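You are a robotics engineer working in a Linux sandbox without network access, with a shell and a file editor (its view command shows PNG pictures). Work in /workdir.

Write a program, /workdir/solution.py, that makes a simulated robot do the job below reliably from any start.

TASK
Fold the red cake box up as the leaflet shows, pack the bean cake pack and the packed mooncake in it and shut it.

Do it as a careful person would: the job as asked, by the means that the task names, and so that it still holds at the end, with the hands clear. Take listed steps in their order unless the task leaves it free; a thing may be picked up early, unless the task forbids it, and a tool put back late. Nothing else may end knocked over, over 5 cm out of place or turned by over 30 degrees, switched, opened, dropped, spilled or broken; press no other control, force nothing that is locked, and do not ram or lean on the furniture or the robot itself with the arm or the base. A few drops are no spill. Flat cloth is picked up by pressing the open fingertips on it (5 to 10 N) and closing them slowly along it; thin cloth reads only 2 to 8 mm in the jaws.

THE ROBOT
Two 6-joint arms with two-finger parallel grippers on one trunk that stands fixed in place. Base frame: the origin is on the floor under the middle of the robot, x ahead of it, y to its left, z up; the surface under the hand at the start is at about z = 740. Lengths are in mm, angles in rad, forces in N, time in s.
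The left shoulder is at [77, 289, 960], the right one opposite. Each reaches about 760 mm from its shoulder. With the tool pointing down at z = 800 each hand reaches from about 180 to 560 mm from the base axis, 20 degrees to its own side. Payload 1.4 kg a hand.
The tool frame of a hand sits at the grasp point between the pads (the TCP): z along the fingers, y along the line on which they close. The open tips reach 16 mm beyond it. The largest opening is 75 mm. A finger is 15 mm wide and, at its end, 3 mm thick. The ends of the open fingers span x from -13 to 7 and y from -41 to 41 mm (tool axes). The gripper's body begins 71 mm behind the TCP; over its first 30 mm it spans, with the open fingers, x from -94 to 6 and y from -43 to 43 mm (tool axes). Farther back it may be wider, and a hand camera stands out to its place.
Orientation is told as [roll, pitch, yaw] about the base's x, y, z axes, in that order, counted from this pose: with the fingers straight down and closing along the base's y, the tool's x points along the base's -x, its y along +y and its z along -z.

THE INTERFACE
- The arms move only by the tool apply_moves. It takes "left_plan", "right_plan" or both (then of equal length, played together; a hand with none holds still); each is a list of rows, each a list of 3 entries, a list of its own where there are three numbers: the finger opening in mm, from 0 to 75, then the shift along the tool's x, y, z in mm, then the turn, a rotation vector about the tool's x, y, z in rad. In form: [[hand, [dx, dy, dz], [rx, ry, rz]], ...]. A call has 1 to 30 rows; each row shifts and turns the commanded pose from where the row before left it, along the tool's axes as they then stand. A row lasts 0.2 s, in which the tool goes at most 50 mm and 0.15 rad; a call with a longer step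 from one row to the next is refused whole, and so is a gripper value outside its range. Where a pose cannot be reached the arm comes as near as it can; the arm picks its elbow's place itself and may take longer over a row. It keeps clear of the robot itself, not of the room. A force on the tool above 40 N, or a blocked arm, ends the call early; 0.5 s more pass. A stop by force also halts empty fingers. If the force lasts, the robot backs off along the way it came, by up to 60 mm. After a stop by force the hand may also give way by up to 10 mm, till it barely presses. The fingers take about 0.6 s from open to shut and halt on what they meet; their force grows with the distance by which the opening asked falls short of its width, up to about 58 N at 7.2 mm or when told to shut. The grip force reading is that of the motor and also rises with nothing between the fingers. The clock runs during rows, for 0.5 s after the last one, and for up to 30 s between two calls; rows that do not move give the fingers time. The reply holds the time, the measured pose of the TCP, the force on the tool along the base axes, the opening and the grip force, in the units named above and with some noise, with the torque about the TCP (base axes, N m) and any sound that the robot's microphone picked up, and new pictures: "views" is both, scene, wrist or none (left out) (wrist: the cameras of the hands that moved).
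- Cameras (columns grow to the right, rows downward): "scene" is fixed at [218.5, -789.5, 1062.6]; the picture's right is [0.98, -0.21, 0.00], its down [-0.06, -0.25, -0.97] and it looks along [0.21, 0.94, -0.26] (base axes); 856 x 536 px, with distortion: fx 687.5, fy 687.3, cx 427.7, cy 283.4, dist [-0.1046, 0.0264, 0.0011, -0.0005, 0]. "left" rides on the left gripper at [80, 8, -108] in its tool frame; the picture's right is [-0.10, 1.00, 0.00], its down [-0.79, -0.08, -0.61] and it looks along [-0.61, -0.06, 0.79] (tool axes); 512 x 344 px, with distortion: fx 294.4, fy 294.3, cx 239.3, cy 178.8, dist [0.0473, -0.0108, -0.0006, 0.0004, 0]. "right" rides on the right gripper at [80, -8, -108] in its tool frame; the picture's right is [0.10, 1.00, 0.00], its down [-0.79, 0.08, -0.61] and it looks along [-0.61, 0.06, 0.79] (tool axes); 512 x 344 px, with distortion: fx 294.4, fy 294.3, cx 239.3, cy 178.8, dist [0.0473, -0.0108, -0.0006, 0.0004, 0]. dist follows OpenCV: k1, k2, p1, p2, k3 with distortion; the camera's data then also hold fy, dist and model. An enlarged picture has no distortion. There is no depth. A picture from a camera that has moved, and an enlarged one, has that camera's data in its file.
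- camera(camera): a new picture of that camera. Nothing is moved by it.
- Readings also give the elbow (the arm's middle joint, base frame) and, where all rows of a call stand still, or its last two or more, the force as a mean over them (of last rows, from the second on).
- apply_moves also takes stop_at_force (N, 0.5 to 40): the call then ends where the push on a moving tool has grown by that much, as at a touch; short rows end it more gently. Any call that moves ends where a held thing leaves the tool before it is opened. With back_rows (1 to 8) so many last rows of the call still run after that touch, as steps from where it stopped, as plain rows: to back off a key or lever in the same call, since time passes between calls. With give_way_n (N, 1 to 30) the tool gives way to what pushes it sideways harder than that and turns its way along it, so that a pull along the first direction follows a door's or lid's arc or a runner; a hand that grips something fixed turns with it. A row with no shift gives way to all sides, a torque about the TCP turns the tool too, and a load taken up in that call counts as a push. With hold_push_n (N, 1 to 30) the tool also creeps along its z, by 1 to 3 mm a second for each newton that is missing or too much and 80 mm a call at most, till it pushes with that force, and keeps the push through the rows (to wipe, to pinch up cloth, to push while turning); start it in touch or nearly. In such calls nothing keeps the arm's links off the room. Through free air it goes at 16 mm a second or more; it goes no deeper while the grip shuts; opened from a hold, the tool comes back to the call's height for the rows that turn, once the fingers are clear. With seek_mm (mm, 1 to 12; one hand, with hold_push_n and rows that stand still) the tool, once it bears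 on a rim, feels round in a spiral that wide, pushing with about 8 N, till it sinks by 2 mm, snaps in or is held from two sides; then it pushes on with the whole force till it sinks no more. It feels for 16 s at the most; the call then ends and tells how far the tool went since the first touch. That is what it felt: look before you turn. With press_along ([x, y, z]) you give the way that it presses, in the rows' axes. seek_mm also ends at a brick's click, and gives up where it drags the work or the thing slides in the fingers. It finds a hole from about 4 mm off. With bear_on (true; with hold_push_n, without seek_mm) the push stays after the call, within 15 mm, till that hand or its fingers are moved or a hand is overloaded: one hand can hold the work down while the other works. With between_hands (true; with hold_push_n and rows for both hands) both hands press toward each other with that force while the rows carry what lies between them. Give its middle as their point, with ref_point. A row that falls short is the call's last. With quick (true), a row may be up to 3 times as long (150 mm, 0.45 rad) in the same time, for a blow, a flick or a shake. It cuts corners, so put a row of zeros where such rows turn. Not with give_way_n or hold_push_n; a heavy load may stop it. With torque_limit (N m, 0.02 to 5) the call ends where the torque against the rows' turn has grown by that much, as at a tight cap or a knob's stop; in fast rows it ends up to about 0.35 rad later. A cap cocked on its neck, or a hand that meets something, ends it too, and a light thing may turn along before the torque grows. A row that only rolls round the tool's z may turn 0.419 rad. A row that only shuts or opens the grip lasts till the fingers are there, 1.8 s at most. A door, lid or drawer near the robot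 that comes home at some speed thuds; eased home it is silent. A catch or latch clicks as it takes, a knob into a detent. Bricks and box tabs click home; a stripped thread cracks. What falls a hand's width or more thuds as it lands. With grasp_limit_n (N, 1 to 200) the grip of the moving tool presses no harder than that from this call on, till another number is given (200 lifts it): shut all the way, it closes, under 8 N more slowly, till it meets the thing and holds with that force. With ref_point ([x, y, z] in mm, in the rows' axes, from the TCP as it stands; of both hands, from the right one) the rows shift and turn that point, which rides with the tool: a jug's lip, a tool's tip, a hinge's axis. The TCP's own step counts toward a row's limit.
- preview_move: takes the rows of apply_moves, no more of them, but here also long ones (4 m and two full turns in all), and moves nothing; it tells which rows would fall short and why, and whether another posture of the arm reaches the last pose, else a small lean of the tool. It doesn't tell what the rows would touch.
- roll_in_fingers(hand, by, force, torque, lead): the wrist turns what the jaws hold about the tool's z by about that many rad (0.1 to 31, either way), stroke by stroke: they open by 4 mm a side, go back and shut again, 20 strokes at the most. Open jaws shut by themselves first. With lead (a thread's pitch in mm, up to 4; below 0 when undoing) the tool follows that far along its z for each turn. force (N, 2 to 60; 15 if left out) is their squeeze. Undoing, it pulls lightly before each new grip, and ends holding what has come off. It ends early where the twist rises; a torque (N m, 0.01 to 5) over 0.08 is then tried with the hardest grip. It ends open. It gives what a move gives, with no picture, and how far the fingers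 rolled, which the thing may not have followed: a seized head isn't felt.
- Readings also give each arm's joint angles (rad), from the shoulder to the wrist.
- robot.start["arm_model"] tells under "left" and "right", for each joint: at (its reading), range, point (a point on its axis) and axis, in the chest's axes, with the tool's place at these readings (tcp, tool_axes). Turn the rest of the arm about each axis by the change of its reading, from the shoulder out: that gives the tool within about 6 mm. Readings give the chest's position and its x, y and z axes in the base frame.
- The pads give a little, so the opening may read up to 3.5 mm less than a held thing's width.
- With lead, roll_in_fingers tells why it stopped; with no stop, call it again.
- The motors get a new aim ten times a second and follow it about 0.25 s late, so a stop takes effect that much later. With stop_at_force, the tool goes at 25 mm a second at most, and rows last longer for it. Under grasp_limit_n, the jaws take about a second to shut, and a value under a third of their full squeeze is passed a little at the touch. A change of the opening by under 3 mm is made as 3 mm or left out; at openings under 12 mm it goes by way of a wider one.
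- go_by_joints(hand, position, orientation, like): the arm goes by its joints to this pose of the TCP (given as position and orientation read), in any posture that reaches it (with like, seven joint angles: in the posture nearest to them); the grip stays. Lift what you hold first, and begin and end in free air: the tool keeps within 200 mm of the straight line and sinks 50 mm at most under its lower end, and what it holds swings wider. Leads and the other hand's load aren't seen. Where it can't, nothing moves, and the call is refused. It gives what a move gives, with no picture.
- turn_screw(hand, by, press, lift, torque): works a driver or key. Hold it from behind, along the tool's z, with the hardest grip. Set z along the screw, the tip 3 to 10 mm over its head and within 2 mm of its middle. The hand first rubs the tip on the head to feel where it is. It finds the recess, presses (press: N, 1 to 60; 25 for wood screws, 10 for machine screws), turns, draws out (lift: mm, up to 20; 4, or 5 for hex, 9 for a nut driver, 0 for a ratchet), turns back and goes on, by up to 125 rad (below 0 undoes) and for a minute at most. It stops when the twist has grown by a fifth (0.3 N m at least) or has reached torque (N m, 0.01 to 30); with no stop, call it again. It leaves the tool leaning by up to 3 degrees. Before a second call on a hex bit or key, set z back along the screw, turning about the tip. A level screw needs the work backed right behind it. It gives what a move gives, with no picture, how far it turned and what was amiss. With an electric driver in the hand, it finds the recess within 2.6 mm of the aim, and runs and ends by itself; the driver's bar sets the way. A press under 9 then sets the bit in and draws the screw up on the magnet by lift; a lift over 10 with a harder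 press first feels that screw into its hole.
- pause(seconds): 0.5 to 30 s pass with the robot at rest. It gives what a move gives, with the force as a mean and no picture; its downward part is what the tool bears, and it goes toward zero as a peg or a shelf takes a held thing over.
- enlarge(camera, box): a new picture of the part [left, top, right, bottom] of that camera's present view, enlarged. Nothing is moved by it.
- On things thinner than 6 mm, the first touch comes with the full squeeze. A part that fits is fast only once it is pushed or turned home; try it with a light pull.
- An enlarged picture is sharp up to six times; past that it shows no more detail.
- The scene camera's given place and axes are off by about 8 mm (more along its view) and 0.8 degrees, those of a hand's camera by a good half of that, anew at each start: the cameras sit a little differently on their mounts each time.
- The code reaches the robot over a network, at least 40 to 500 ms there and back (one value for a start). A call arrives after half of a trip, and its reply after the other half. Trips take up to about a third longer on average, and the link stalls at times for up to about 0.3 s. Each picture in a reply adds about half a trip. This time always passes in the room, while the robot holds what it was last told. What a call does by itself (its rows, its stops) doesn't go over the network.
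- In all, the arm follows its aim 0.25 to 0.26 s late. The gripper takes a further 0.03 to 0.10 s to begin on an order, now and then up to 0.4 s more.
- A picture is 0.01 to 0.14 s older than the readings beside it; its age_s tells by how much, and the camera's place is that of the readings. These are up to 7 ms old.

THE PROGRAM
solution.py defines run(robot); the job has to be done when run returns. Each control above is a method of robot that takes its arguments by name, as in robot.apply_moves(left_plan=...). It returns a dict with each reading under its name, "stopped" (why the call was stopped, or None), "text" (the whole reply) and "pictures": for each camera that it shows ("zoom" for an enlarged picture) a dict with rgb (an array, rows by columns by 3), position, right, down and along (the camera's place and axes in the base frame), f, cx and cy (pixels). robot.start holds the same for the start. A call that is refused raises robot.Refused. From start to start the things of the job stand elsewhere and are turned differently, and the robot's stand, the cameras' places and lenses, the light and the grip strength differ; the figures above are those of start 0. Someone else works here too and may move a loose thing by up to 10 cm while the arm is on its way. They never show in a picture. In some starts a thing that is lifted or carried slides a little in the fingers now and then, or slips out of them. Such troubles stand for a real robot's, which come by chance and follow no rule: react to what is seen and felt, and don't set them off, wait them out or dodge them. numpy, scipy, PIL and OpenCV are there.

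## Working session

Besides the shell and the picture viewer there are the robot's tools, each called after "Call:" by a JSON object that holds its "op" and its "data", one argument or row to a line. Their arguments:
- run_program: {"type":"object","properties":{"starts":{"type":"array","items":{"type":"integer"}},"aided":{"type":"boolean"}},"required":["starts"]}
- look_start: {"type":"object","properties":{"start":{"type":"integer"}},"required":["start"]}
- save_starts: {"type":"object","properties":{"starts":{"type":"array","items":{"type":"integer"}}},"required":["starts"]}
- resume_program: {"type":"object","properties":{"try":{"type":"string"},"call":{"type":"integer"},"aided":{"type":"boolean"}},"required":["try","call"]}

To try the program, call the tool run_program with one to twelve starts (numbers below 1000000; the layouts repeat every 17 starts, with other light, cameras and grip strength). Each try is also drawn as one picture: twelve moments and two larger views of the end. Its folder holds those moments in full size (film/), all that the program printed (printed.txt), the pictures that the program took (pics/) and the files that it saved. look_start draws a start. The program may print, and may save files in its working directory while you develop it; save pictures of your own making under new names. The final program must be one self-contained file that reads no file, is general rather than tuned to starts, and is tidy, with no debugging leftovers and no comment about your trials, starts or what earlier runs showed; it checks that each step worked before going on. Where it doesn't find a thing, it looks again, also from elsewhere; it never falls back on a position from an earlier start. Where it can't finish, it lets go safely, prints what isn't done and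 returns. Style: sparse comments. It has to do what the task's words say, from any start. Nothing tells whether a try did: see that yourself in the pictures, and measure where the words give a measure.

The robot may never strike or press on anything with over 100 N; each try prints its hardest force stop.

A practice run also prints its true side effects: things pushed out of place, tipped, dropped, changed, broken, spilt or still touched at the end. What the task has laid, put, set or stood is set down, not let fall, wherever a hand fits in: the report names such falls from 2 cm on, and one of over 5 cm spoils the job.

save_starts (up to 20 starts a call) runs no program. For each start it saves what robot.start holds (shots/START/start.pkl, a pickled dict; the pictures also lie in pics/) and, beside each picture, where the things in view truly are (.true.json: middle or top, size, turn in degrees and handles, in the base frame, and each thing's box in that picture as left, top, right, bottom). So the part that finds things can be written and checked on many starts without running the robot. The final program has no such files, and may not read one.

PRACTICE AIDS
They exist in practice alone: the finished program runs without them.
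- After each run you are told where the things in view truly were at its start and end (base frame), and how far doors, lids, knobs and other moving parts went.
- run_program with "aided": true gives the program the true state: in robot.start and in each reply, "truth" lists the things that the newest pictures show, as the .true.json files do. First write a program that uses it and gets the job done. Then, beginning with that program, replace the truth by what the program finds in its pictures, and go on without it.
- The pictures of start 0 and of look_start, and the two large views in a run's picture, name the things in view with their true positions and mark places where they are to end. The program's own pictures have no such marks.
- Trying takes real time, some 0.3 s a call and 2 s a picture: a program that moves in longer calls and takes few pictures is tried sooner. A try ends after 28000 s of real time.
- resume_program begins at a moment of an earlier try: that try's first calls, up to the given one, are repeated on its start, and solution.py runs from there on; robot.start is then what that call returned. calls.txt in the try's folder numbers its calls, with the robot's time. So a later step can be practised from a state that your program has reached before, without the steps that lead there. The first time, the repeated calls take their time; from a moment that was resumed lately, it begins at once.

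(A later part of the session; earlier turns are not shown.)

```bash
cd /workdir && cat dev/src/c_move.py dev/src/g_run.py
```

```text
# ---------------------------------------------------------------- moving

class Stopped(Trouble):
    pass


class Way(NamedTuple):
    """A waypoint: the fingertips' pose, the force they push with, the jaws' opening. None keeps what was."""
    pose: np.ndarray = None
    force: np.ndarray = 0
    opening: float = None


def steps_between(A, B, mm, rad):
    return max(np.linalg.norm(B[:3, 3] - A[:3, 3]) / mm, np.linalg.norm(turn_of(A[:3, :3].T @ B[:3, :3])) / rad)


def fractions(count):
    count = max(1, int(np.ceil(count)))
    return np.arange(1, count + 1) / count


def rows_through(aims, openings):
    moves = [inv(A) @ B for A, B in zip(aims, aims[1:])]
    return [[opening, M[:3, 3].tolist(), turn_of(M[:3, :3]).tolist()] for opening, M in zip(openings, moves)]


class Rig:
    """Moves the hands in the box's frame, making up for the arms' errors, friction and softness."""

    def __init__(self, robot):
        self.robot, self.reply, self.belief = robot, robot.start, Belief(robot.start)
        self.opening = {s: 75 for s in HAND}
        self.heard, self.holder, self.locked, self.cakes = '', None, set(), {}
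        self.settle()

    def settle(self):
        self.aim = {s: read_pose(self.reply, s) for s in HAND}
        self.state = {s: (joints(self.reply, s), np.zeros(6), np.zeros(3)) for s in HAND}

    @property
    def box(self):
        return flat(*self.belief.place)

    def gap(self, s):
        return self.reply[HAND[s] + '_opening']

    def tip(self, s):
        load = joint_load(self.reply, s, self.belief.arms[s])
        return inv(self.box) @ self.belief.tool(s, joints(self.reply, s), load)[0] @ TIP

    def true_tip(self, s, q, lead, force):
        load = (lead + self.belief.arms[s].give(q, force)) * STIFFNESS
        return self.belief.tool(s, q, load)[0] @ TIP

    def planned(self, s):
        return inv(self.box) @ self.true_tip(s, *self.state[s])

    def advance(self, s, state, goal, force):
        """The joints, their lead over friction and the force in the next row."""
        arm, (q, lead, _) = self.belief.arms[s], state
        error = arm.tool(q) @ TIP @ inv(self.true_tip(s, q, lead, force))
        new, miss, lean = arm.solve(error @ goal, q, force)
        if miss > 8 or lean > 30:
            raise Stopped(f'a place is out of the {HAND[s]} hand\'s reach')
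        return new, np.clip(lead + 3 * (new - q), -LAG_DOWN, LAG_UP), force

    def reaches(self, s, *poses):
        state, aims = self.state[s], [self.aim[s]]
        for M in poses:
            try:
                state = self.advance(s, state, self.box @ M, np.zeros(3))
            except Stopped:
                return False
            if steps_between(self.true_tip(s, *state), self.box @ M, 4, 0.06) > 1:
                return False
            aims.append(self.belief.arms[s].tool(state[0]))
        return 'short: row' not in self.robot.preview_move(**{HAND[s] + '_plan': rows_through(aims, [75] * len(poses))})['text']

    def complete(self, s, ways):
        path = [Way(self.planned(s), self.box[:3, :3].T @ self.state[s][2], self.opening[s])]
        for way in ways if isinstance(ways, list) else [ways]:
            pose, force, opening = way if isinstance(way, Way) else Way(way)
            path.append(Way(path[-1].pose if pose is None else pose, force * np.ones(3),
                            path[-1].opening if opening is None else opening))
        return path

    def go(self, ways, step=25, smooth=False, **options):
        """Takes the hands through their waypoints together; with smooth, the opening changes along the way."""
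        paths = {s: self.complete(s, way) for s, way in ways.items()}
        box, state, rows = self.box, dict(self.state), []
        for i in range(1, max(map(len, paths.values()))):
            legs = {s: [path[min(k, len(path) - 1)] for k in (i - 1, i)] for s, path in paths.items()}
            for t in fractions(max(max(steps_between(a.pose, b.pose, step, 0.09), np.linalg.norm(b.force - a.force) / 2)
                                   for a, b in legs.values())):
                rows.append({})
                for s, (a, b) in legs.items():
                    force = box[:3, :3] @ (a.force + t * (b.force - a.force))
                    q, lead, _ = state[s] = self.advance(s, state[s], box @ between(a.pose, b.pose, t), force)
                    arm, opening = self.belief.arms[s], a.opening + t * (b.opening - a.opening) if smooth else b.opening
                    rows[-1][s] = arm.tool(q + lead + arm.give(q, force)), float(opening)
        self.state = state
        self.send(rows, **options)

    def work(self, s, ways, press=12, counter=0.5, **options):
        """One hand works while the other holds the box down and pushes back."""
        braced = [Way(force=-press * UP - counter * way.force * [1, 1, 0]) for way in self.complete(s, ways)[1:]]
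        self.go({s: ways, -s: braced}, **options)

    def send(self, rows, carrying=False, **options):
        while rows:
            fine, last = [], self.aim
            for row in rows:
                count = max(steps_between(last[s], row[s][0], 40, 0.14) for s in row)
                fine += [{s: (between(last[s], aim, t), opening) for s, (aim, opening) in row.items()} for t in fractions(count)]
                last = {s: row[s][0] for s in row}
            batch, rows, plans = fine[:30], fine[30:], {}
            for s in last:
                plans[HAND[s] + '_plan'] = rows_through([self.aim[s]] + [row[s][0] for row in batch], [row[s][1] for row in batch])
            self.reply = self.robot.apply_moves(**plans, **options)
            self.heard += str(self.reply.get('heard') or '')
            short = [f'{key}: {value}' for key, value in self.reply.items() if 'out of reach' in key]
            why = self.reply['stopped'] or (short and short[0])
            number = why and re.search(r'row (\d+)', why)
            done = min(int(number[1]), len(batch)) if number else len(batch)
            for s, (aim, opening) in batch[done - 1].items():
                self.aim[s], self.opening[s] = aim, opening
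            if why and 'held thing left' in why and not carrying:
                rows = [{**{s: (self.aim[s], float(self.opening[s])) for s in HAND}, **row} for row in fine[done - 1:]]
                self.aim = {s: read_pose(self.reply, s) for s in HAND}
                rows[:0] = [{s: (between(self.aim[s], aim, t), o) for s, (aim, o) in rows[0].items()} for t in (0.3, 0.6)]
            elif why:
                idle = {s: (self.aim[s], self.state[s]) for s in HAND if short and s not in last}
                self.settle()
                for s, kept in idle.items():
                    self.aim[s], self.state[s] = kept
                for s in last if short else ():
                    self.aim[s] = self.aim_by_torque(s)
                raise Stopped(why)

    def aim_by_torque(self, s):
        arm = self.belief.arms[s]
        return arm.tool(joints(self.reply, s) + joint_load(self.reply, s, arm) / STIFFNESS)

    def grip(self, s, opening, rows=2, **options):
        self.send([{s: (self.aim[s], float(opening))}] * rows, **options)

    def shoot(self, hands=HAND):
        replies = {s: {**self.reply, **self.robot.camera(camera=HAND[s])} for s in hands}
        return [Shot(reply, s, self.belief.arms[s]) for s, reply in replies.items()]

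    def glance(self, *hands, otherwise=None):
        return self.belief.see(self.shoot(hands or HAND), None, otherwise)


def viewing(s, yaw, pitch, roll, target, distance):
    """The pose in which the hand's camera looks at the target from this distance."""
    M = sided(s, 0, 0, 0, yaw, pitch, roll)
    sight = np.array([81, 8 * s, -124]) + distance * np.array([-0.61, -0.06 * s, 0.79])
    return shift(M, *(np.multiply(target, [1, s, 1]) - M[:3, :3] @ sight))


OUTLOOKS = [(-60, -15, 0, (20, 0, 70), 400), (-90, -5, 0, (20, 30, 50), 400), (-25, -10, -25, (40, 20, 50), 380),
            (-90, -25, 0, (0, -20, 40), 380)]


def resting(s, k=0):
    return Way(viewing(s, *OUTLOOKS[k]), opening=75)


def look(rig, *creases, otherwise=None):
    """Finds the box again with the free hands' cameras, and from elsewhere till these creases are made out."""
    belief, free, seen = rig.belief, [s for s in HAND if s != rig.holder], False
    for k in range(len(OUTLOOKS)):
        with suppress(Stopped):
            rig.go({s: [resting(s, k), Way()] for s in free})
        shots = rig.shoot()
        seen = belief.see(shots) or seen if seen else belief.see(shots, (130, 35), otherwise)
        if seen and all(belief.sd(name) < 4.2 for name in creases):
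            break
    if k:
        rig.go({s: resting(s) for s in free})
    if not seen:
        raise Trouble('the box cannot be made out')


def back_off(rig):
    """Lets go and draws the hands back along their fingers, then aside."""
    rig.holder = None
    for s in HAND:
        M, opening = rig.planned(s), min(rig.gap(s) + 16, 75)
        back = M @ frame(origin=[0, 0, -np.clip(130 - M[2, 3], 20, 100)])
        aside = shift(back, v=s * max(190 - s * back[1, 3], 0), z=max(110 - back[2, 3], 0))
        with suppress(Stopped):
            rig.grip(s, opening)
            rig.grip(s, opening, 1, grasp_limit_n=200)
        for way in (back, aside):
            with suppress(Stopped):
                rig.go({s: way}, step=15)


def ensure(rig, what, done, action, tries=4):
    """Repeats the action till the pictures show that it has worked."""
    for attempt in range(tries):
        if done():
            return
        try:
            action(attempt)
        except Stopped as stop:
            print(f'{what}: {stop}')
            back_off(rig)
            rig.belief.loosen(15, 2)
            look(rig)
    if not done():
        raise Trouble(what)


# ---------------------------------------------------------------- the job

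def places(rig):
    """Where the box stands for each stage: within reach, on the table, and short of the leaflet."""
    x, y, _ = rig.belief.place
    y, built = np.clip(y, 100, 135), max(x - 30, 400)
    return (min(max(x, min(x + 20, 260)), max(320, x - 70)), y, 0), (max(362, x + 10), y, 0), (built, 115, 0), (built, 60, 0)


def prepare(rig):
    shots = survey(rig)
    rig.places, rig.table = places(rig), [shot for shot in shots if shot.s == RIGHT]
    for cake in (BEAN, MOONCAKE):
        see_cake(rig, cake, shots)
    for cake in (BEAN, MOONCAKE):
        set_aside(rig, cake, rig.table, rig.places[2][1] - 335)
    look(rig)
    drag_blank(rig, rig.places[0])
    calibrate(rig)


def fold_up(rig):
    near, far, middle, last = rig.places
    fold_box(rig, near, far, middle)
    carry_box(rig, RIGHT, last)
    let_go(rig)


def fill(rig):
    pack_cakes(rig, rig.table)
```

```bash
cd /workdir && cat dev/src/d_fold.py
```

```text
# ---------------------------------------------------------------- getting ready

def survey(rig):
    """Finds the flat blank, and learns from it how the cameras sit."""
    belief, shots = rig.belief, []
    belief.moved([330, 0, 0], 0)
    for view in ((0, 15, 0, (60, 150, 0), 420), (-40, 10, 0, (20, 130, 0), 420), (20, 10, 10, (60, 300, 0), 420)):
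        rig.go({s: [viewing(s, *view), Way()] for s in HAND})
        shots += rig.shoot()
    for s in HAND:
        belief.see_fingertips([shot for shot in shots if shot.s == s])
    if not belief.find_blank(shots):
        raise Trouble('the flat box is not to be found')
    return shots


def calibrate(rig):
    """Looks at the blank from postures like those of the work, to learn each arm's errors."""
    for s in HAND:
        for view in ((-90, -20, 0, (0, -10, 0), 300), (-90, 0, 30, (60, 40, 0), 300), (-90, 10, -15, (0, 40, 0), 300),
                     (-45, 0, 0, (60, 20, 0), 240), (0, 15, 0, (50, 60, 0), 380), (30, 5, 0, (90, 80, 0), 260),
                     (30, 0, -40, (80, 20, 0), 330), (35, -12, -45, (170, 0, 45), 330), (0, -10, -15, (140, 80, 0), 260)):
            with suppress(Stopped):
                rig.go({s: [shift(viewing(s, *view), max(330 - rig.belief.place[0], 0)), Way()]})
            rig.glance(s)
        rig.go({s: resting(s)})


def offset_to(rig, place):
    return xy_yaw(inv(rig.box) @ flat(*place))


def stands_at(rig, place, mm=15, degrees=5):
    return (np.abs(offset_to(rig, place)) < [mm, mm, degrees]).all()


def clear_of_trunk(rig):
    return np.clip(270 - rig.belief.place[0], 0, 40)


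def shove(rig, place, press=8):
    """Both hands press on the flat side flaps and draw the blank along; it follows only in part."""
    offset = offset_to(rig, place)
    offset /= max(1, np.linalg.norm(offset[:2]) / 80, abs(offset[2]) / 14)
    grips = {s: leaning(s, clear_of_trunk(rig), 125, 3, 25, -80 - s * rig.belief.place[2]) for s in HAND}
    G, ways = flat(*offset * [1.3, 1.3, 1.7], 0), {}
    for s, M in grips.items():
        way = (G @ M - M)[:3, 3]
        force = 0.55 * press * way / max(np.linalg.norm(way), 10) - press * UP
        ways[s] = ([M, Way(force=-press * UP), Way(force=force)] + [Way(between(np.eye(4), G, t) @ M, force) for t in fractions(3)]
                   + [Way(force=-press * UP), Way(), shift(G @ M, z=70)])
    rig.go({s: [Way(shift(M, z=70), opening=0), shift(M, z=20)] for s, M in grips.items()})
    rig.go(ways, step=12)
    rig.belief.moved(xy_yaw(rig.box @ flat(*offset, 0)), 5 + 0.2 * np.linalg.norm(offset[:2]) + abs(offset[2]))
    rig.belief.doubt(3, 'back')
    look(rig)


def drag_blank(rig, place, mm=12, degrees=5):
    ensure(rig, 'moving the blank', lambda: stands_at(rig, place, mm, degrees), lambda _: shove(rig, place), 8)


# ---------------------------------------------------------------- front and back wall

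def press_on(rig, s, M, force=12, others={}):
    rig.go({s: [shift(M, z=5), Way(force=-force * UP)], **others}, step=12)


def lift_edge(rig, s, u, edge, length, top, lift, pitch, press):
    """Sets a pad against a flat flap's cut edge and swings the flap up by friction."""
    out = np.array([0, s, 0.0])

    def at(v, z):
        return rolled(s, [u, s * v, z], 8, pitch) @ frame(origin=-37.5 * out)

    def pad():
        return apply(rig.tip(s), 37.5 * out)[1:] * [s, 1]

    def arc(angle, clear=0):
        c, sn = cos_sin(angle)
        force = min(angle / 19, 1) * lift * (c * UP - sn * out) - 6 * (c * out + sn * UP)
        return Way(at(v - length + (length + clear) * c, z + (length + clear) * sn), force * (clear == 0))

    rig.go({s: [Way(at(edge + 10, 50), opening=75), at(edge + 9, 14), Way()]})
    rig.glance(s)
    rig.go({s: [at(edge + 8, 3), Way(at(edge + 8, 0), -3 * UP)]}, step=6)
    z = pad()[1]
    rig.work(s, [Way(at(edge - 3, z), -3 * UP - 3 * out), Way(force=-3 * UP - 7 * out)], press, step=4)
    v, z = pad()
    rig.work(s, [arc(a) for a in np.linspace(0, top, int(top / 6) + 2)], press, step=8)
    rig.work(s, [arc(top, 5), arc(top, 18), at(v + 12, z + length + 20)], press, step=10)


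def bend_wing(rig, attempt):
    """A bend in the lid's left wing lets a finger get under the lid."""
    hold = leaning(RIGHT, 175, 45, 0, 30, -55)
    rig.go({LEFT: pose(198, 110, 70, 0, -8), RIGHT: Way(shift(hold, z=50), opening=0)})
    press_on(rig, RIGHT, hold)
    lift_edge(rig, LEFT, 198, 133, 56, 55 + 4 * attempt, 2, -8, 12)
    rig.go({RIGHT: [shift(hold, z=8), shift(hold, z=50)]})
    rig.belief.expect({'left wing': (18, 10)})
    rig.belief.loosen(5, 0.3)
    look(rig, 'left wing')


def bend_back(rig, attempt):
    hold, top = leaning(RIGHT, clear_of_trunk(rig), 35, 0, 32), 60 + 3 * attempt

    def wedge(v, z, force=0):
        return Way(pose(198, v, z, 18, 0, -58), np.array([0, -force, 0]), 0)

    def arc(angle, force=0, v=55):
        c, s = cos_sin(angle)
        yaw, roll = np.interp(angle, [30, 70], [18, 0]), np.interp(angle, [40, 80], [-58, -45])
        return Way(pose(61.5 + 135 * c, v, 135 * s, yaw, 0, roll), force * np.array([-s, 0, c]))

    rig.go({RIGHT: [Way(), Way(shift(hold, z=50), opening=0)], LEFT: [pose(130, 200, 130, 10, -5, -30), wedge(160, 40), wedge(150, 15)]})
    rig.glance(LEFT)
    press_on(rig, RIGHT, hold, others={LEFT: [wedge(140, 6), wedge(135, 5)]})
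    rig.work(LEFT, [wedge(100, 5, 1), wedge(80, 8, 2), wedge(55, 14, 3)], counter=1.3, step=8)
    rig.go({LEFT: [arc(a, 1.2) for a in np.linspace(10, top, 6)]}, step=12)
    rig.go({LEFT: [arc(a) for a in np.linspace(top - 15, 15, 3)] + [arc(15, v=160), pose(130, 200, 130, 10, -5, -30)]})
    rig.go({RIGHT: [shift(hold, z=8), shift(hold, z=60)]})
    rig.belief.expect({'back': (28, 12), 'left wing': (25, 8), 'lid': (0, 2)})
    rig.belief.loosen(8, 0.5)
    look(rig, 'back')


def bend_front(rig, attempt):
    """With the front wall held on the table, lifting the rest by the lid breaks in its crease."""
    hold, back, top = leaning(RIGHT, -105, 35, 0, 32), rig.belief['back'], 60 + 4 * attempt

    def arc(tilt, angle, force=0, v=58):
        (c, s), (c2, s2) = cos_sin(tilt), cos_sin(tilt + angle)
        yaw, roll = np.interp(tilt + angle, [45, 90], [28, 0]), np.interp(tilt + angle, [50, 90], [-60, -45])
        return Way(pose(-61.5 + 123 * c + 90 * c2, v, max(123 * s + 90 * s2, 6), yaw, 0, roll), force * np.array([-s2, 0, c2]), 0)

    rig.go({RIGHT: [Way(), Way(shift(hold, z=50), opening=0)], LEFT: [pose(110, 200, 120, 10, 0, -35), arc(0, back - 16, v=170)]})
    press_on(rig, RIGHT, hold, others={LEFT: [arc(0, back - 16, v=100), arc(0, back - 16)]})
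    rig.go({LEFT: [arc(0, back - 4)] + [arc(t, back + min(t, 22) - 4, 1) for t in np.linspace(10, top, 6)]}, step=15)
    rig.go({LEFT: [arc(t, back - 4) for t in np.linspace(top - 10, 20, 4)]}, step=20)
    rig.go({RIGHT: [shift(hold, z=z) for z in (5, 15, 30, 70)],
            LEFT: [arc(12, back - 4), arc(5, back - 6), arc(0, back - 16), arc(0, back - 16, v=170)]}, step=15)
    rig.go({LEFT: pose(90, 200, 130, 10, 0, -35)})
    rig.belief.expect({'front': (24, 10), 'back': (back - 4, 7)})
    rig.belief.loosen(10, 1)
    look(rig, 'front', 'back')


def overfold(rig, arc, angle, top, press):
    """Pushes ever harder till the wall has gone to `top`: it springs back by nearly half."""
    for force in (6, 9, 12, 14, 16, 18):
        if angle() > top - 2:
            break
        rig.work(LEFT, [arc(min(angle() + 6, top + 2), force)], press, 0, step=4)


def raise_front(rig, attempt):
    hold, start = leaning(RIGHT, 18, 55, 0, 33), min(rig.belief['front'], 80)

    def arc(angle, force=0):
        c, s = cos_sin(angle)
        low, r = lookup(angle, [70, 100], [(20, 68), (0, 52)])
        M = pose(-61.5 - r * c - 5 * s, 45, max(r * s - low, 6) + 1.5 - 4 * min(c, 0), -90, -25)
        return Way(M, force * (angle > start + 5) * np.array([s, 0, c]), 0)

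    def angle():
        u, _, z = rig.tip(LEFT)[:3, 3]
        return 180 - np.degrees(np.arctan2(z - 1.5, u + 61.5) - 4.5 / np.hypot(z, u + 61.5))

    first = arc(start).pose
    rig.go({LEFT: Way(shift(first, -12, 0, 70), opening=0), RIGHT: Way(shift(hold, z=70), opening=0)})
    press_on(rig, RIGHT, hold, 13)
    rig.go({LEFT: [shift(first, -12), shift(first, -10)]}, step=12)
    rig.work(LEFT, [arc(a, 2.5) for a in np.arange(start, 91, 10)], 13, step=8)
    rig.work(LEFT, [arc(a, 3.5) for a in range(100, 141, 10)], step=8)
    overfold(rig, arc, angle, 157 + 4 * attempt, 10)
    rig.work(LEFT, [arc(a) for a in range(140, 79, -15)] + [pose(-95, 45, 100, -90, -25)], step=12)
    rig.go({RIGHT: [shift(hold, z=6), shift(hold, z=100)]})
    rig.belief.expect({'front': (85, 12), 'left front ear': (-25, 14), 'right front ear': (-25, 14)})
    rig.belief.doubt(5, 'back')
    rig.belief.loosen(10, 0.5)
    look(rig, 'front')


def raise_back(rig, attempt):
    hold, start = pose(-15, -125, 0, 0, 0, 38), min(rig.belief['back'], 78)

    def arc(angle, force=0, r=162, inward=0, v=60):
        c, s = cos_sin(angle)
        t = np.interp(r, [50, 162], [1, 0])
        yaw, roll = np.interp(angle, [20, 75], [35, 0]) - 25 * t, np.interp(angle, [50, 90], [-58, -45]) + 12 * t
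        M = pose(61.5 + r * c + 4 * t * s, v - 10 * t, max(r * s, 6) + t * (1.5 - 4 * c), yaw, 0, roll)
        return Way(M, force * np.array([-s, 0, c]) - inward * np.array([c, 0, s]), 0)

    def angle():
        u, _, z = rig.tip(LEFT)[:3, 3]
        return np.degrees(np.arctan2(z - 1.5, u - 61.5) + 4 / np.hypot(z, u - 61.5))

    rig.go({RIGHT: [Way(shift(hold, z=110), opening=0), shift(hold, z=30)], LEFT: [pose(100, 200, 130, 20, 0, -40), arc(start - 12, v=170)]})
    press_on(rig, RIGHT, hold, 9)
    rig.go({LEFT: [arc(start - 12, v=100), arc(start - 12)]})
    rig.work(LEFT, [arc(a, 1.1) for a in np.linspace(start, 130, 11)], 9, step=15)
    rig.work(LEFT, [arc(132 if r > 90 else 135, 200 / r, r, 120 / r) for r in (140, 120, 100, 80, 65, 50)], 9, step=9)
    overfold(rig, lambda a, force: arc(a, force, 50), angle, 157 + 4 * attempt, 9)
    rig.go({LEFT: [arc(a, r=r) for a, r in np.linspace((angle(), 50), (80, 150), 8)] + [arc(70, v=170)]}, step=20)
    rig.go({RIGHT: [shift(hold, z=6), shift(hold, z=110)], LEFT: [Way(), pose(40, 200, 160, 0, -5, -30)]})
    rig.belief.expect({'back': (85, 12), 'left back ear': (-25, 14), 'right back ear': (-25, 14), 'lid': (0, 5), 'left wing': (25, 8)})
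    rig.belief.loosen(10, 0.5)
    look(rig, 'back')


# ---------------------------------------------------------------- ears and side walls

def let_go(rig):
    s = rig.holder
    if s:
        M = rig.planned(s)
        rig.go({s: shift(M, v=-3 * s)})
        rig.grip(s, 30)
        rig.go({s: [shift(M, 0, 5 * s, 42), shift(M, 0, 28 * s, 75), shift(M, 0, 85 * s, 110), resting(s)]})
        rig.holder = None
        rig.belief.loosen(8, 0.3)
        look(rig)


def hold_box(rig, s):
    """Pinches the front wall and bears down on it."""
    M = leaning(s, -61.5, 40, 38, 35)
    for _ in range(3):
        if rig.holder == s:
            return
        let_go(rig)
        rig.go({s: [Way(shift(M, 0, 30 * s, 85), opening=50), shift(M, 0, 8 * s, 40), M, Way()]}, step=15)
        rig.grip(s, 0)
        rig.go({s: Way(shift(M, z=-1), -8 * UP)})
        rig.holder = s
        rig.belief.expect({'front': (90, 4)})
        rig.belief.loosen(5, 0.5)
        look(rig) if 0.5 < rig.gap(s) < 7 else let_go(rig)
    if rig.holder != s:
        raise Trouble('holding the box')


def carry_box(rig, s, place):
    def attempt(_):
        hold_box(rig, s)
        G, M = flat(*offset_to(rig, place), 0), shift(rig.planned(s), z=1)
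        rig.go({s: [M] + [between(np.eye(4), G, t) @ M for t in fractions(3)] + [Way(force=-8 * UP)],
                -s: [Way()] + [between(np.eye(4), G, t) @ rig.planned(-s) for t in fractions(3)]}, step=15)
        rig.belief.moved(place, 8)
        look(rig)

    ensure(rig, 'moving the box', lambda: stands_at(rig, place, 12, 7), attempt)


def fold_ear(rig, s, wall):
    name, end = f'{HAND[s]} {wall} ear', 1 if wall == 'back' else -1
    upright, start = rig.belief[wall] - 3, min(rig.belief[name], 60)
    turns = ([(30, 0, -58), (45, 15, -45), (45, 15, -45), (60, 15, -45)] if wall == 'back' else
             [(-115, -30, 30), (-115, -30, 30), (-105, -45, 5), (-105, -45, 0)])

    def arc(angle, clear=5, force=0, r=45, up=0):
        F = fold({wall: upright, name: angle})[name]
        u, v, z = apply(F, [end * 79.5, s * (85 + r), -clear])
        return Way(sided(s, u, s * v, z + up, *lookup(angle, [20, 50, 120, 150], turns)), force * F[:3, 2], 0)

    via = sided(s, 20, 200, 130, 20, 0, -45) if wall == 'back' else sided(s, -50, 200, 110, -80, -15)
    rig.go({s: [via, arc(start, 10, r=100, up=70), arc(start, 18, r=90), arc(start, 18)]})
    rig.go({s: [arc(a, force=1.2) for a in np.linspace(start, 90, 9)] + [arc(a, force=1.5) for a in range(105, 160, 15)]
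            + [arc(160, force=2.5)]}, step=10)
    rig.go({s: [arc(a) for a in range(130, 69, -15)] + [arc(70, 25), arc(70, 50, up=60), via]}, step=15)
    rig.belief.expect({name: (70, 35), wall: (rig.belief[wall], 4)})
    rig.belief.loosen(4, 0.5)
    look(rig, name)


def nudge_back(rig, s):
    """The back wall's crease has some slack: a light push on the wing stands it upright."""
    def at(angle, v=112):
        c, sn = cos_sin(angle)
        return sided(s, 67.5 + 135 * c, v, 135 * sn, 20, 0, -50)

    via = sided(s, 40, 200, 130, 20, 0, -45)
    rig.go({s: [Way(via, opening=0), at(62, 175), at(62)]})
    rig.go({s: [at(80), Way(at(97), np.array([-0.5, 0, 0]))]}, step=8)
    rig.go({s: [at(72), at(72, 175), via]}, step=12)
    rig.belief.expect({'back': (88, 5), 'lid': (0, 4)})
    look(rig, 'back')


def flatten_wing(rig):
    def at(wing, lid, clear=5):
        return pose(*spot({'back': 88, 'lid': lid, 'left wing': wing}, 'left wing', 198, 122, clear), 20, 0, -50)

    wing, lid, via = rig.belief['left wing'], rig.belief['lid'], pose(0, 190, 150, 20, 0, -45)
    rig.go({LEFT: [Way(via, opening=0), shift(at(wing, lid), -20, 50), at(wing, lid, 15)]})
    rig.go({LEFT: [Way(at(wing, lid), np.array([0.5, 0, 0])), Way(at(0, -14), np.array([2, 0, 0])),
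                   Way(at(-25, -20), np.array([2, -0.5, 0]))]}, step=8)
    rig.go({LEFT: [at(0, -8), at(10, -4, 20), shift(at(10, -4, 20), 0, 50), via]}, step=15)
    rig.belief.expect({'left wing': (5, 10), 'lid': (-6, 6)})
    look(rig, 'left wing')


def bend_side(rig, s, attempt):
    rig.go({s: sided(s, -35, 200, 100, 0, -6)})
    lift_edge(rig, s, -35, 227.5, 68, 65, 2.8, -6, 8)
    rig.belief.expect({HAND[s] + ' inner': (18, 10), HAND[s] + ' top': (0, 3), HAND[s] + ' outer': (0, 2)})
    rig.belief.loosen(4, 0.5)
    look(rig, HAND[s] + ' inner')


def roll_side(rig, s):
    """Raises the side, rolls its inner wall over the ears, squeezes it home and presses the tabs into their slots."""
    names, u, pitch = [f'{HAND[s]} {part}' for part in ('outer', 'top', 'inner')], -22, -18

    def at(angles, r, roll, opening=0, push=0, pull=0):
        F = fold(dict(zip(names, angles)))[names[2]]
        M = rolled(s, apply(F, [u, s * (163.1 + r), -2 if opening else -3]), roll, pitch)
        return Way(M @ frame(origin=[0, s * (opening / 2 + min(opening, 1.5)), 0]), push * F[:3, 2] + pull * s * F[:3, 1], opening)

    rig.heard = ''
    rig.go({s: [Way(sided(s, u, 260, 60, 0, 0, -30), opening=0), sided(s, u, 245, 15, 0, 0, -50)]})
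    for step, ways in (
            (10, [sided(s, u, 205, 7, 0, 0, -50), at((0, 12, 30), 28, 52, 0, 1), at((15, 15, 38), 25, 50, 0, 2),
                  at((30, 16, 36), 22, 47, 10, 2), at((45, 14, 33), 19, 42, 35, 2), at((60, 13, 33), 19, 38, 52, 2)]),
            (6, [at((75, 14, 33), 19, 35, 52, 2), at((90, 17, 38), 19, 32, 52, 3, 1), at((90, 42, 48), 19, 28, 52, 8, 1.5)]),
            (4, [at((90, 70, 50), 19, 22, 52, 8, 5)]),
            (4, [at((90, 100, 50), 20, 14, 48, 7, 7)]),
            (5, [at((90, 95, 55), 36, 4, 46, 3, 4), at((90, 88, 60), 50, -8, 46, 3, 1)]),
            (3, [at((90, 80, 75), 50, -8, 34, 3, -2), at((90, 75, 90), 50, -8, 26, 2, -3), at((90, 72, 105), 50, -7, 15, 1, -3)])):
        rig.work(s, ways, 8, 0.8, step=step, smooth=True)
    M = sided(s, u, 85, 24, 0, pitch)
    rig.go({s: [Way(M, opening=0)] + [Way()] * 3})
    v = rig.tip(s)[1, 3]
    rig.grip(s, 0, grasp_limit_n=9)
    rig.go({s: [Way(M, -10 * UP), Way(shift(M, z=-14), -18 * UP)]}, step=4)
    rig.go({s: shift(M, z=-10)})
    rig.grip(s, 24, grasp_limit_n=200)
    M = pose(u + 12, v - 3 * s, 74, 0, pitch)
    rig.go({s: [shift(M, -8, 2 * s, -20), shift(M, z=16)] + [Way(opening=0)] * 3})
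    rig.go({s: [M, Way(M, -4 * UP)]}, step=5)
    if rig.tip(s)[2, 3] > 62:
        rig.go({s: Way(M, -23 * UP)})
    rig.go({s: [M, shift(M, 0, 10 * s, 40)]})
    if 'click' in rig.heard:
        rig.locked.add(s)
        rig.belief.fix({**dict(zip(names, (90, 92, 87))), HAND[s] + ' front ear': 90, HAND[s] + ' back ear': 90})
        rig.belief.expect({'front': (90, 1.5), 'back': (90, 1.5)})
        if -s in rig.locked:
            rig.belief.fix({'front': 90, 'back': 89.5})
    else:
        rig.belief.expect({name: (50, 18) for name in names})
    rig.belief.expect({'lid': (rig.belief['lid'], 4)})
    rig.belief.loosen(6, 0.5)
    look(rig)


def build_side(rig, s, place):
    belief, side = rig.belief, HAND[s]

    def held(action, *args):
        carry_box(rig, -s, place)
        hold_box(rig, -s)
        action(rig, *args)

    if s == LEFT:
        ensure(rig, 'flattening the wing', lambda: belief['left wing'] < 14, lambda _: held(flatten_wing))
    for wall in ('back', 'front'):
        ear = f'{side} {wall} ear'
        ensure(rig, f'folding the {ear}', lambda: belief[ear] > 74, lambda _: held(fold_ear, s, wall))
    ensure(rig, f'bending the {side} side', lambda: sum(belief[f'{side} {part}'] for part in ('outer', 'top', 'inner')) > 13,
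           lambda n: held(bend_side, s, n))
    ensure(rig, 'standing the back wall up', lambda: belief['back'] > 84 or rig.locked, lambda _: held(nudge_back, s))
    held(roll_side, s)


def fold_box(rig, near, far, middle):
    belief = rig.belief
    for what, crease, least, step, place in (
            ('bending the wing', 'left wing', 12, bend_wing, near), ('bending the back wall', 'back', 18, bend_back, near),
            ('bending the front wall', 'front', 16, bend_front, far), ('raising the front wall', 'front', 83, raise_front, far),
            ('raising the back wall', 'back', 83, raise_back, far)):
        def attempt(number):
            drag_blank(rig, place, 14, 7)
            step(rig, number)

        ensure(rig, what, lambda: belief[crease] > least, attempt, 5)
    for s in (RIGHT, LEFT):
        ensure(rig, f'locking the {HAND[s]} side', lambda: s in rig.locked, lambda _: build_side(rig, s, middle))
```

```bash
cd /workdir && cat dev/src/e_items.py dev/src/f_shut.py
```

```text
# ---------------------------------------------------------------- the cakes

def prism(outline, height):
    return np.array([(x, y, z) for x, y in outline for z in (0, height)])


class Cake:
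    """`width` is where the jaws take it, `period` the turn after which it looks the same."""

    def __init__(self, name, width, period, brown, *solids):
        self.name, self.width, self.period, self.brown, self.solids = name, width, period, brown, solids

    def outline(self, shot, camera, place):
        mask = np.zeros(shot.rgb.shape[:2], np.uint8)
        for solid in self.solids:
            pixels = shot.project(camera, apply(flat(*place), solid))
            cv2.fillConvexPoly(mask, cv2.convexHull(np.int32(16 * np.clip(pixels, -999, 999))), 1, shift=4)
        return mask

    def sightings(self, shot, camera):
        """Scores and places at which the cake's outline fits a patch of warm colour."""
        r, g, b = np.moveaxis(shot.rgb, 2, 0)
        warm = np.uint8((r - b > 0.04 * (r + b) + 4) & (g - b > 0.025 * (r + g + 12)) & ~is_red(shot.rgb))
        for operation, size in ((cv2.MORPH_OPEN, 3), (cv2.MORPH_CLOSE, 7)):
            warm = cv2.morphologyEx(warm, operation, np.ones((size, size)))
        vote, brown = np.float32(np.where(warm, 1, is_hand(shot.rgb) - 1.0)), r - g > 0.42 * (r - b)
        for stats, centre in list(zip(*cv2.connectedComponentsWithStats(warm)[2:]))[1:]:
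            ray = camera[:3, :3] @ [*(centre - shot.centre) / shot.focal, 1]
            start = camera[:3, 3] + ray * (TABLE + 10 - camera[2, 3]) / min(ray[2], -0.01)
            area = self.outline(shot, camera, [*start[:2], 0]).sum()
            if ray[2] > -0.3 or area < 300 or not 0.5 < stats[cv2.CC_STAT_AREA] / area < 2.6:
                continue

            def cover(place):
                mask = self.outline(shot, camera, place)
                return cv2.mean(vote, mask)[0] * cv2.countNonZero(mask)

            place = max((climb(cover, np.r_[start[:2], yaw]) for yaw in range(0, self.period, 45)), key=cover)
            mask = self.outline(shot, camera, place)
            ring = cv2.dilate(mask, np.ones((13, 13))) > cv2.dilate(mask, np.ones((5, 5)))
            whole = shot.inside(shot.project(camera, apply(flat(*place), self.solids[0])), 0).all()
            if whole and ((r - b) / (r + b + 12))[mask > 0].mean() > 0.1 and (brown[mask > 0].mean() > 0.33) == self.brown:
                yield vote[mask > 0].mean() - warm[ring].mean(), place


def climb(score, place):
    best = score(place)
    for size in (8, 4, 2, 1, 0.5):
        for _ in range(12):
            value, trial = max(((score(p), p) for p in place + size * np.vstack([np.eye(3), -np.eye(3)]) * [1, 1, 2]), key=lambda t: t[0])
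            if value <= best:
                break
            best, place = value, trial
    return place


BEAN = Cake('bean cake pack', 48, 180, False, prism(rectangle(-37.5, 37.5, -24, 24), 20))
MOONCAKE = Cake('packed mooncake', 55, 90, True, prism(rectangle(-26.5, 26.5, -26.5, 26.5), 2),
                prism(22 * np.transpose(cos_sin(np.arange(0, 360, 30))), 18))
LEAN, GENTLE = 25, 6


def see_cake(rig, cake, shots):
    found = [seen for shot in shots for seen in cake.sightings(shot, rig.belief.camera(shot)[0]) if seen[0] > 0.62]
    if found:
        rig.cakes[cake] = max(found, key=lambda seen: seen[0])[1]
    return bool(found)


def in_box(rig, cake):
    """The cake's place in the box's frame, or None if it lies outside."""
    place = offset_to(rig, rig.cakes[cake])
    return place if rig.locked and (np.abs(place[:2]) < [60, 80]).all() else None


def look_down(rig, x, y):
    """Beside the standing lid, the hand keeps to the front."""
    near_lid = [v > -200 for v in (rig.planned(RIGHT)[1, 3], y - rig.belief.place[1])]
    x = np.clip(x, 330, rig.belief.place[0] - 20 if rig.locked and near_lid[1] else 480)
    M = inv(rig.box) @ flat(x, y, 0) @ viewing(RIGHT, 0, 10, 0, (0, 0, 0), 320)
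    via = [pose(-100, -200, M[2, 3], 0, 5)] if rig.locked and near_lid[0] != near_lid[1] else []
    rig.go({RIGHT: via + [Way(M, opening=75), Way()]})
    return rig.shoot([RIGHT])


def locate(rig, cake):
    last, box = [rig.cakes[cake][:2]] if cake in rig.cakes else [], rig.belief.place[:2]
    for x, y in last + [box - [0, 0 if rig.locked else 200], (330, -100), (480, -150), (480, -330), (330, -330), (400, -230)]:
        with suppress(Stopped):
            if see_cake(rig, cake, look_down(rig, x, y)):
                return
    raise Trouble(f'the {cake.name} is not to be found')


def grasp(rig, place, lean, z=0):
    return inv(rig.box) @ flat(*place) @ pose(5, 0, z, 0, -lean)


def choose_grasp(rig, cake, leans):
    x, y, yaw = rig.cakes[cake]
    yaws = sorted(np.arange(-110 + (yaw + 110) % cake.period, 130, cake.period), key=lambda yaw: abs(yaw - 10))
    for lean in leans:
        for yaw in yaws:
            M = grasp(rig, (x, y, yaw), lean)
            if rig.reaches(RIGHT, shift(M, z=60), M, shift(M, -8)):
                return M, lean
    return None, None


def release(rig, opening):
    rig.grip(RIGHT, opening)
    rig.grip(RIGHT, opening, 1, grasp_limit_n=200)


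def holds(rig, cake):
    return abs(rig.gap(RIGHT) - cake.width) < 5


def take(rig, cake, leans):
    """Looks again on the way down, since the cake may be moved. Gives the hand's lean and height."""
    def astray():
        seen = see_cake(rig, cake, rig.shoot([RIGHT]))
        u, v, yaw = xy_yaw(inv(flat(*aimed)) @ flat(*rig.cakes[cake]))
        if not seen:
            raise Stopped(f'the {cake.name} is out of sight')
        return abs(u) > 14 or abs(v) > 5 or abs((yaw + cake.period / 2) % cake.period - cake.period / 2) > 8

    for _ in range(5):
        aimed, (M, lean) = rig.cakes[cake], choose_grasp(rig, cake, leans)
        if M is None:
            raise Stopped(f'the {cake.name} is out of reach')
        rig.go({RIGHT: [Way(shift(M, z=np.clip(rig.planned(RIGHT)[2, 3], 38, 80)), opening=75), shift(M, z=38), Way()]})
        if astray():
            continue
        rig.go({RIGHT: [shift(M, z=12), Way()]}, step=8)
        if not astray():
            break
        rig.go({RIGHT: shift(M, z=38)})
    else:
        raise Stopped(f'the {cake.name} does not lie between the fingers')
    rig.go({RIGHT: Way(M, -3 * UP)}, step=6)
    z = rig.tip(RIGHT)[2, 3] + 5
    rig.go({RIGHT: [shift(M, z=z + 1), Way()]})
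    for _ in range(5):
        gap = rig.gap(RIGHT)
        rig.grip(RIGHT, 0, grasp_limit_n=GENTLE)
        if gap - rig.gap(RIGHT) < 0.5:
            break
    if not holds(rig, cake):
        raise Stopped(f'the fingers have missed the {cake.name}')
    return lean, z


def carry_cake(rig, cake, ways, M):
    """Sets the cake down at M, or back where it was if the way is barred."""
    home = rig.planned(RIGHT)
    try:
        rig.go({RIGHT: [shift(home, z=32)] + ways + [shift(M, z=14)]}, carrying=True, step=20)
        rig.go({RIGHT: [M, Way(shift(M, z=-3), -1.5 * UP)]}, carrying=True, step=6)
    except Stopped:
        if holds(rig, cake):
            here = rig.planned(RIGHT)
            rig.go({RIGHT: [shift(here, z=100 - here[2, 3]), shift(home, z=100), shift(home, z=10), home]}, step=15)
        else:
            rig.cakes[cake] = xy_yaw(rig.box @ rig.tip(RIGHT))
        raise
    M = shift(M, z=rig.tip(RIGHT)[2, 3] + 1 - M[2, 3])
    rig.go({RIGHT: M})
    release(rig, cake.width + 9)
    M = M @ frame(origin=[0, 0, -40])
    rig.go({RIGHT: [M, shift(M, -15, 0, 70)]}, step=15)


def free_spot(rig, cake, shots, limit):
    """The nearest bit of bare table to the right of the work."""
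    spots = np.mgrid[345:501:15, limit - 25:limit - 190:-15].reshape(2, -1).T
    disc = np.array([(x, y) for x in range(-60, 61, 15) for y in range(-60, 61, 15) if np.hypot(x, y) < 65])
    points = np.dstack([spots[:, None] + disc, np.full((len(spots), len(disc)), TABLE)])
    blueness = []
    for shot in shots:
        pixels = shot.project(rig.belief.camera(shot)[0], points)
        r, _, b = np.moveaxis(shot.colours(pixels), -1, 0)
        blueness.append(np.where(shot.inside(pixels) & ~is_hand(shot.colours(pixels)), (b - r) / (b + r + 12), 0))
    best, worst = np.max(blueness, 0), np.min(blueness, 0)
    cost = np.linalg.norm(spots - rig.cakes[cake][:2], axis=1) + 3000 * ((best < 0.5 * np.median(best)) | (worst < -0.15)).mean(1)
    for other, place in rig.cakes.items():
        cost += 3000 * (np.linalg.norm(spots - place[:2], axis=1) < 110) * (other is not cake)
    return spots[cost.argmin()]


def set_aside(rig, cake, shots, limit):
    """Brings the cake to the right of `limit`, and to where it can be taken as packing needs."""
    def attempt(_):
        lean, z = take(rig, cake, (LEAN, 12, 35, 0, -10))
        place = [*free_spot(rig, cake, shots, limit), 0]
        M = grasp(rig, place, lean, z)
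        carry_cake(rig, cake, [shift(M, z=32)], M)
        rig.cakes[cake] = np.array(place)

    def handy():
        locate(rig, cake)
        return in_box(rig, cake) is not None or rig.cakes[cake][1] < limit and choose_grasp(rig, cake, [LEAN])[0] is not None

    ensure(rig, f'setting the {cake.name} aside', handy, attempt, 5)


def pack(rig, cake, v, shots):
    def attempt(_):
        z = take(rig, cake, [LEAN])[1] + 3
        ways = [pose(u, v, z + up, 0, -LEAN) for u, v, up in ((-16, -185, 32), (-16, -170, 95), (-16, v, 95), (-3, v, 55))]
        carry_cake(rig, cake, ways, pose(9, v, z, 0, -LEAN))
        rig.cakes[cake] = xy_yaw(rig.box @ flat(4, v, 0, 0))

    def packed():
        set_aside(rig, cake, shots, rig.belief.place[1] - 170)
        return in_box(rig, cake) is not None

    ensure(rig, f'packing the {cake.name}', packed, attempt, 5)


def make_room(rig, side):
    """Pushes the bean cake pack toward a side wall, but short of where the lid's wing comes down."""
    def span():
        return side * apply(flat(*offset_to(rig, rig.cakes[BEAN]), 0), BEAN.solids[0])[:, 1]

    def attempt(_):
        u, v, _ = offset_to(rig, rig.cakes[BEAN])
        first, last = (pose(np.clip(u, -15, 9), side * v, 10, 0, -LEAN) for v in (span().min() - 12, span().min() + 68 - span().max() - 3))
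        rig.go({RIGHT: [Way(shift(first, -25, 0, 95), opening=0), shift(first, -12, 0, 50), first]}, step=15)
        rig.go({RIGHT: [last, Way(), shift(last, 0, -10 * side, 3)]}, step=4)
        rig.go({RIGHT: [shift(last, -12, -10 * side, 50), shift(last, -25, -10 * side, 95)]}, step=15)
        locate(rig, BEAN)

    ensure(rig, 'making room in the box', lambda: span().min() > 16 or span().max() > 66, attempt)


def pack_cakes(rig, shots):
    pack(rig, BEAN, 15, shots)
    side = LEFT if in_box(rig, BEAN)[1] > -20 else RIGHT
    make_room(rig, side)
    look(rig)
    pack(rig, MOONCAKE, -22 * side, shots)
    rig.belief.loosen(5, 0.3)
    look(rig)


# ---------------------------------------------------------------- shutting

def fold_wing(rig, s, attempt):
    hold_box(rig, -s)
    name, lid = HAND[s] + ' wing', rig.belief['lid']
    turns = [(35, -15, -58), (38, -22, -62), (36, -38, -68), (38, -45, -68)]

    def arc(angle, clear=0, force=0, r=44, up=0):
        swing = np.interp(angle, [0, 12, 45, 80, 160], [0, 15, 13, 2, -12]) * (force > 0)
        clear += np.interp(angle, [0, 45, 100], [16, 8, 4])
        u, v, z = spot({'back': 89, 'lid': lid + swing, name: angle}, name, 183, s * (77 + r), -clear)
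        c, sn = cos_sin(np.interp(angle, [0, 10, 25, 60, 90, 180], [10, 45, 65, 75, 90, 180]))
        return Way(sided(s, u, s * v, z + up, *lookup(angle, [0, 60, 120, 165], turns)), -force * np.array([c, s * sn, 0]), 0)

    via = sided(s, 0, 200, 150, 10, -10, -35)
    rig.go({s: [via, arc(0, r=110, up=30), arc(0, 12, r=90), arc(0, 12)]})
    angles = [0, 6, 12, 20, *range(30, 166, 15)]
    rig.work(s, [arc(a, force=np.interp(a, [0, 15, 90, 150], [1, 2.5, 2.5, 4])) for a in angles], 8, step=10)
    beyond = 14 + 8 * attempt
    rig.work(s, Way(shift(rig.planned(s), beyond, -3 * s, -beyond / 3), np.array([5, -s, 0])), 8, step=6)
    rig.go({s: [arc(a) for a in range(130, 69, -15)] + [arc(70, 20), arc(70, 55, up=20), via]}, step=15)
    rig.belief.expect({name: (75, 30), 'lid': (lid, 8)})
    rig.belief.loosen(5, 0.5)
    look(rig, name, 'lid')


def across(u, z, tilt, v, lean):
    """The left hand with its jaws closing along u; tilt leans the wrist toward the front."""
    return frame(turn([0, -tilt * DEG, 0]), [u, v, z]) @ leaning(LEFT, 0, 0, 0, lean)


def fold_tuck(rig, attempt):
    let_go(rig)
    start, bent = rig.belief['lid'], rig.belief['tuck']

    def at(lid, tuck, opening, r=24, force=0):
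        u, _, z = spot({'back': 89, 'lid': lid, 'tuck': tuck}, 'tuck', 249.5 + r, 0)
        return Way(across(u, z, lid + tuck, 36, 30), -force * UP, opening)

    rig.go({LEFT: [pose(0, 170, 280, -60, -15), at(start, bent, 70, 85), at(start, bent, 70)]}, step=20)
    rig.grip(LEFT, 0)
    if 0.5 < rig.gap(LEFT) < 7:
        rig.go({LEFT: [at(-2, angle, 0, force=4) for angle in np.linspace(bent + 5, 80, 4)] + [at(-4, 96 + 4 * attempt, 0, force=4)]})
        rig.go({LEFT: [at(0, 70, 0, force=4), at(0, 50, 0, force=2), at(0, 48, 0)]})
        start, bent = 0, 48
    rig.go({LEFT: [Way(opening=30)] * 2 + [at(start, bent, 30, 85), pose(-40, 170, 280, -60, -15)]})
    rig.belief.expect({'tuck': (bent, 18), 'lid': (start, 6)})
    rig.belief.loosen(6, 0.5)
    look(rig, 'tuck', 'lid')


def close_lid(rig):
    """The jaws straddle the lid's front edge: one finger bends the tuck flap in, the other brings the lid down."""
    def straddle(lid, tuck, tilt=0, force=0, opening=None, up=0):
        F = fold({'back': 89, 'lid': lid, 'tuck': tuck})
        low, ridge, normal = apply(F['tuck'], [287.5, 0, -1.5])[::2], apply(F['lid'], [249.5, 0, -1.5])[::2], F['lid'][[0, 2], 2]
        jaws = np.array(cos_sin(tilt))
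        opening = opening or min(75, (ridge - low) @ normal / (jaws @ normal))
        return Way(shift(across(*(low + jaws * opening / 2), tilt, 20, 12), z=up), -force * UP, opening)

    def on_lid(lid, force, tilt=0, up=0):
        at = spot({'back': 89, 'lid': lid}, 'lid', 219.5, 0, -1.5)[::2] - 38 * np.array(cos_sin(tilt))
        return Way(shift(across(*at, tilt, 20, 12), z=up), -force * UP, 75)

    lid, tuck = rig.belief['lid'], rig.belief['tuck']
    rig.go({LEFT: [pose(-20, 150, 290, -70, -15), straddle(lid, tuck, 10, 0, 75, 45), straddle(lid, tuck, 0, 0, 75, 14)]})
    rig.go({LEFT: [straddle(lid, tuck, 0, 0, 75), straddle(max(lid, 8), max(tuck, 75), 0, 2, 75), straddle(max(lid, 14), 95, 0, 3, 75),
                   straddle(max(lid, 20), 115, 0, 3, 58), straddle(max(lid, 25), 138, 0, 3)]}, step=8, smooth=True)
    rig.belief.expect({'lid': (max(lid, 25), 5), 'tuck': (125, 6)})
    rig.belief.loosen(8, 0.5)
    rig.glance(RIGHT, otherwise={'lid': (max(lid, 15), 10), 'tuck': (55, 15)})
    if rig.belief['tuck'] < 100:
        rig.belief.expect({'lid': (lid, 10), 'tuck': (55, 20)})
        raise Stopped('the finger has slipped off the tuck flap')
    rig.go({LEFT: [straddle(max(lid, 35), 138, 3, 3), straddle(max(lid, 45), 138, 12, 3), straddle(55, 138, 20, 3), straddle(62, 134, 24, 3),
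                   straddle(68, 124, 24, 3), on_lid(71, 2, 8), on_lid(80, 3), on_lid(88, 3), on_lid(90, 10)]}, step=8, smooth=True)
    rig.go({LEFT: [on_lid(90, 0), on_lid(90, 0, up=80)]})
    rig.belief.expect({'lid': (90, 5), 'tuck': (90, 2), 'left wing': (90, 2), 'right wing': (90, 2)})
    rig.belief.loosen(15, 0.5)
    look(rig, 'lid', otherwise={'lid': (35, 18), 'tuck': (60, 15)})


def shut_box(rig):
    belief = rig.belief

    def attempt(_):
        for s in (RIGHT, LEFT):
            ensure(rig, f'folding the {HAND[s]} wing', lambda: belief[HAND[s] + ' wing'] > 85, lambda n: fold_wing(rig, s, n))
        ensure(rig, 'bending the tuck flap', lambda: belief['tuck'] > 35, lambda n: fold_tuck(rig, n))
        let_go(rig)
        close_lid(rig)

    ensure(rig, 'shutting the lid', lambda: belief['lid'] > 80, attempt)
```

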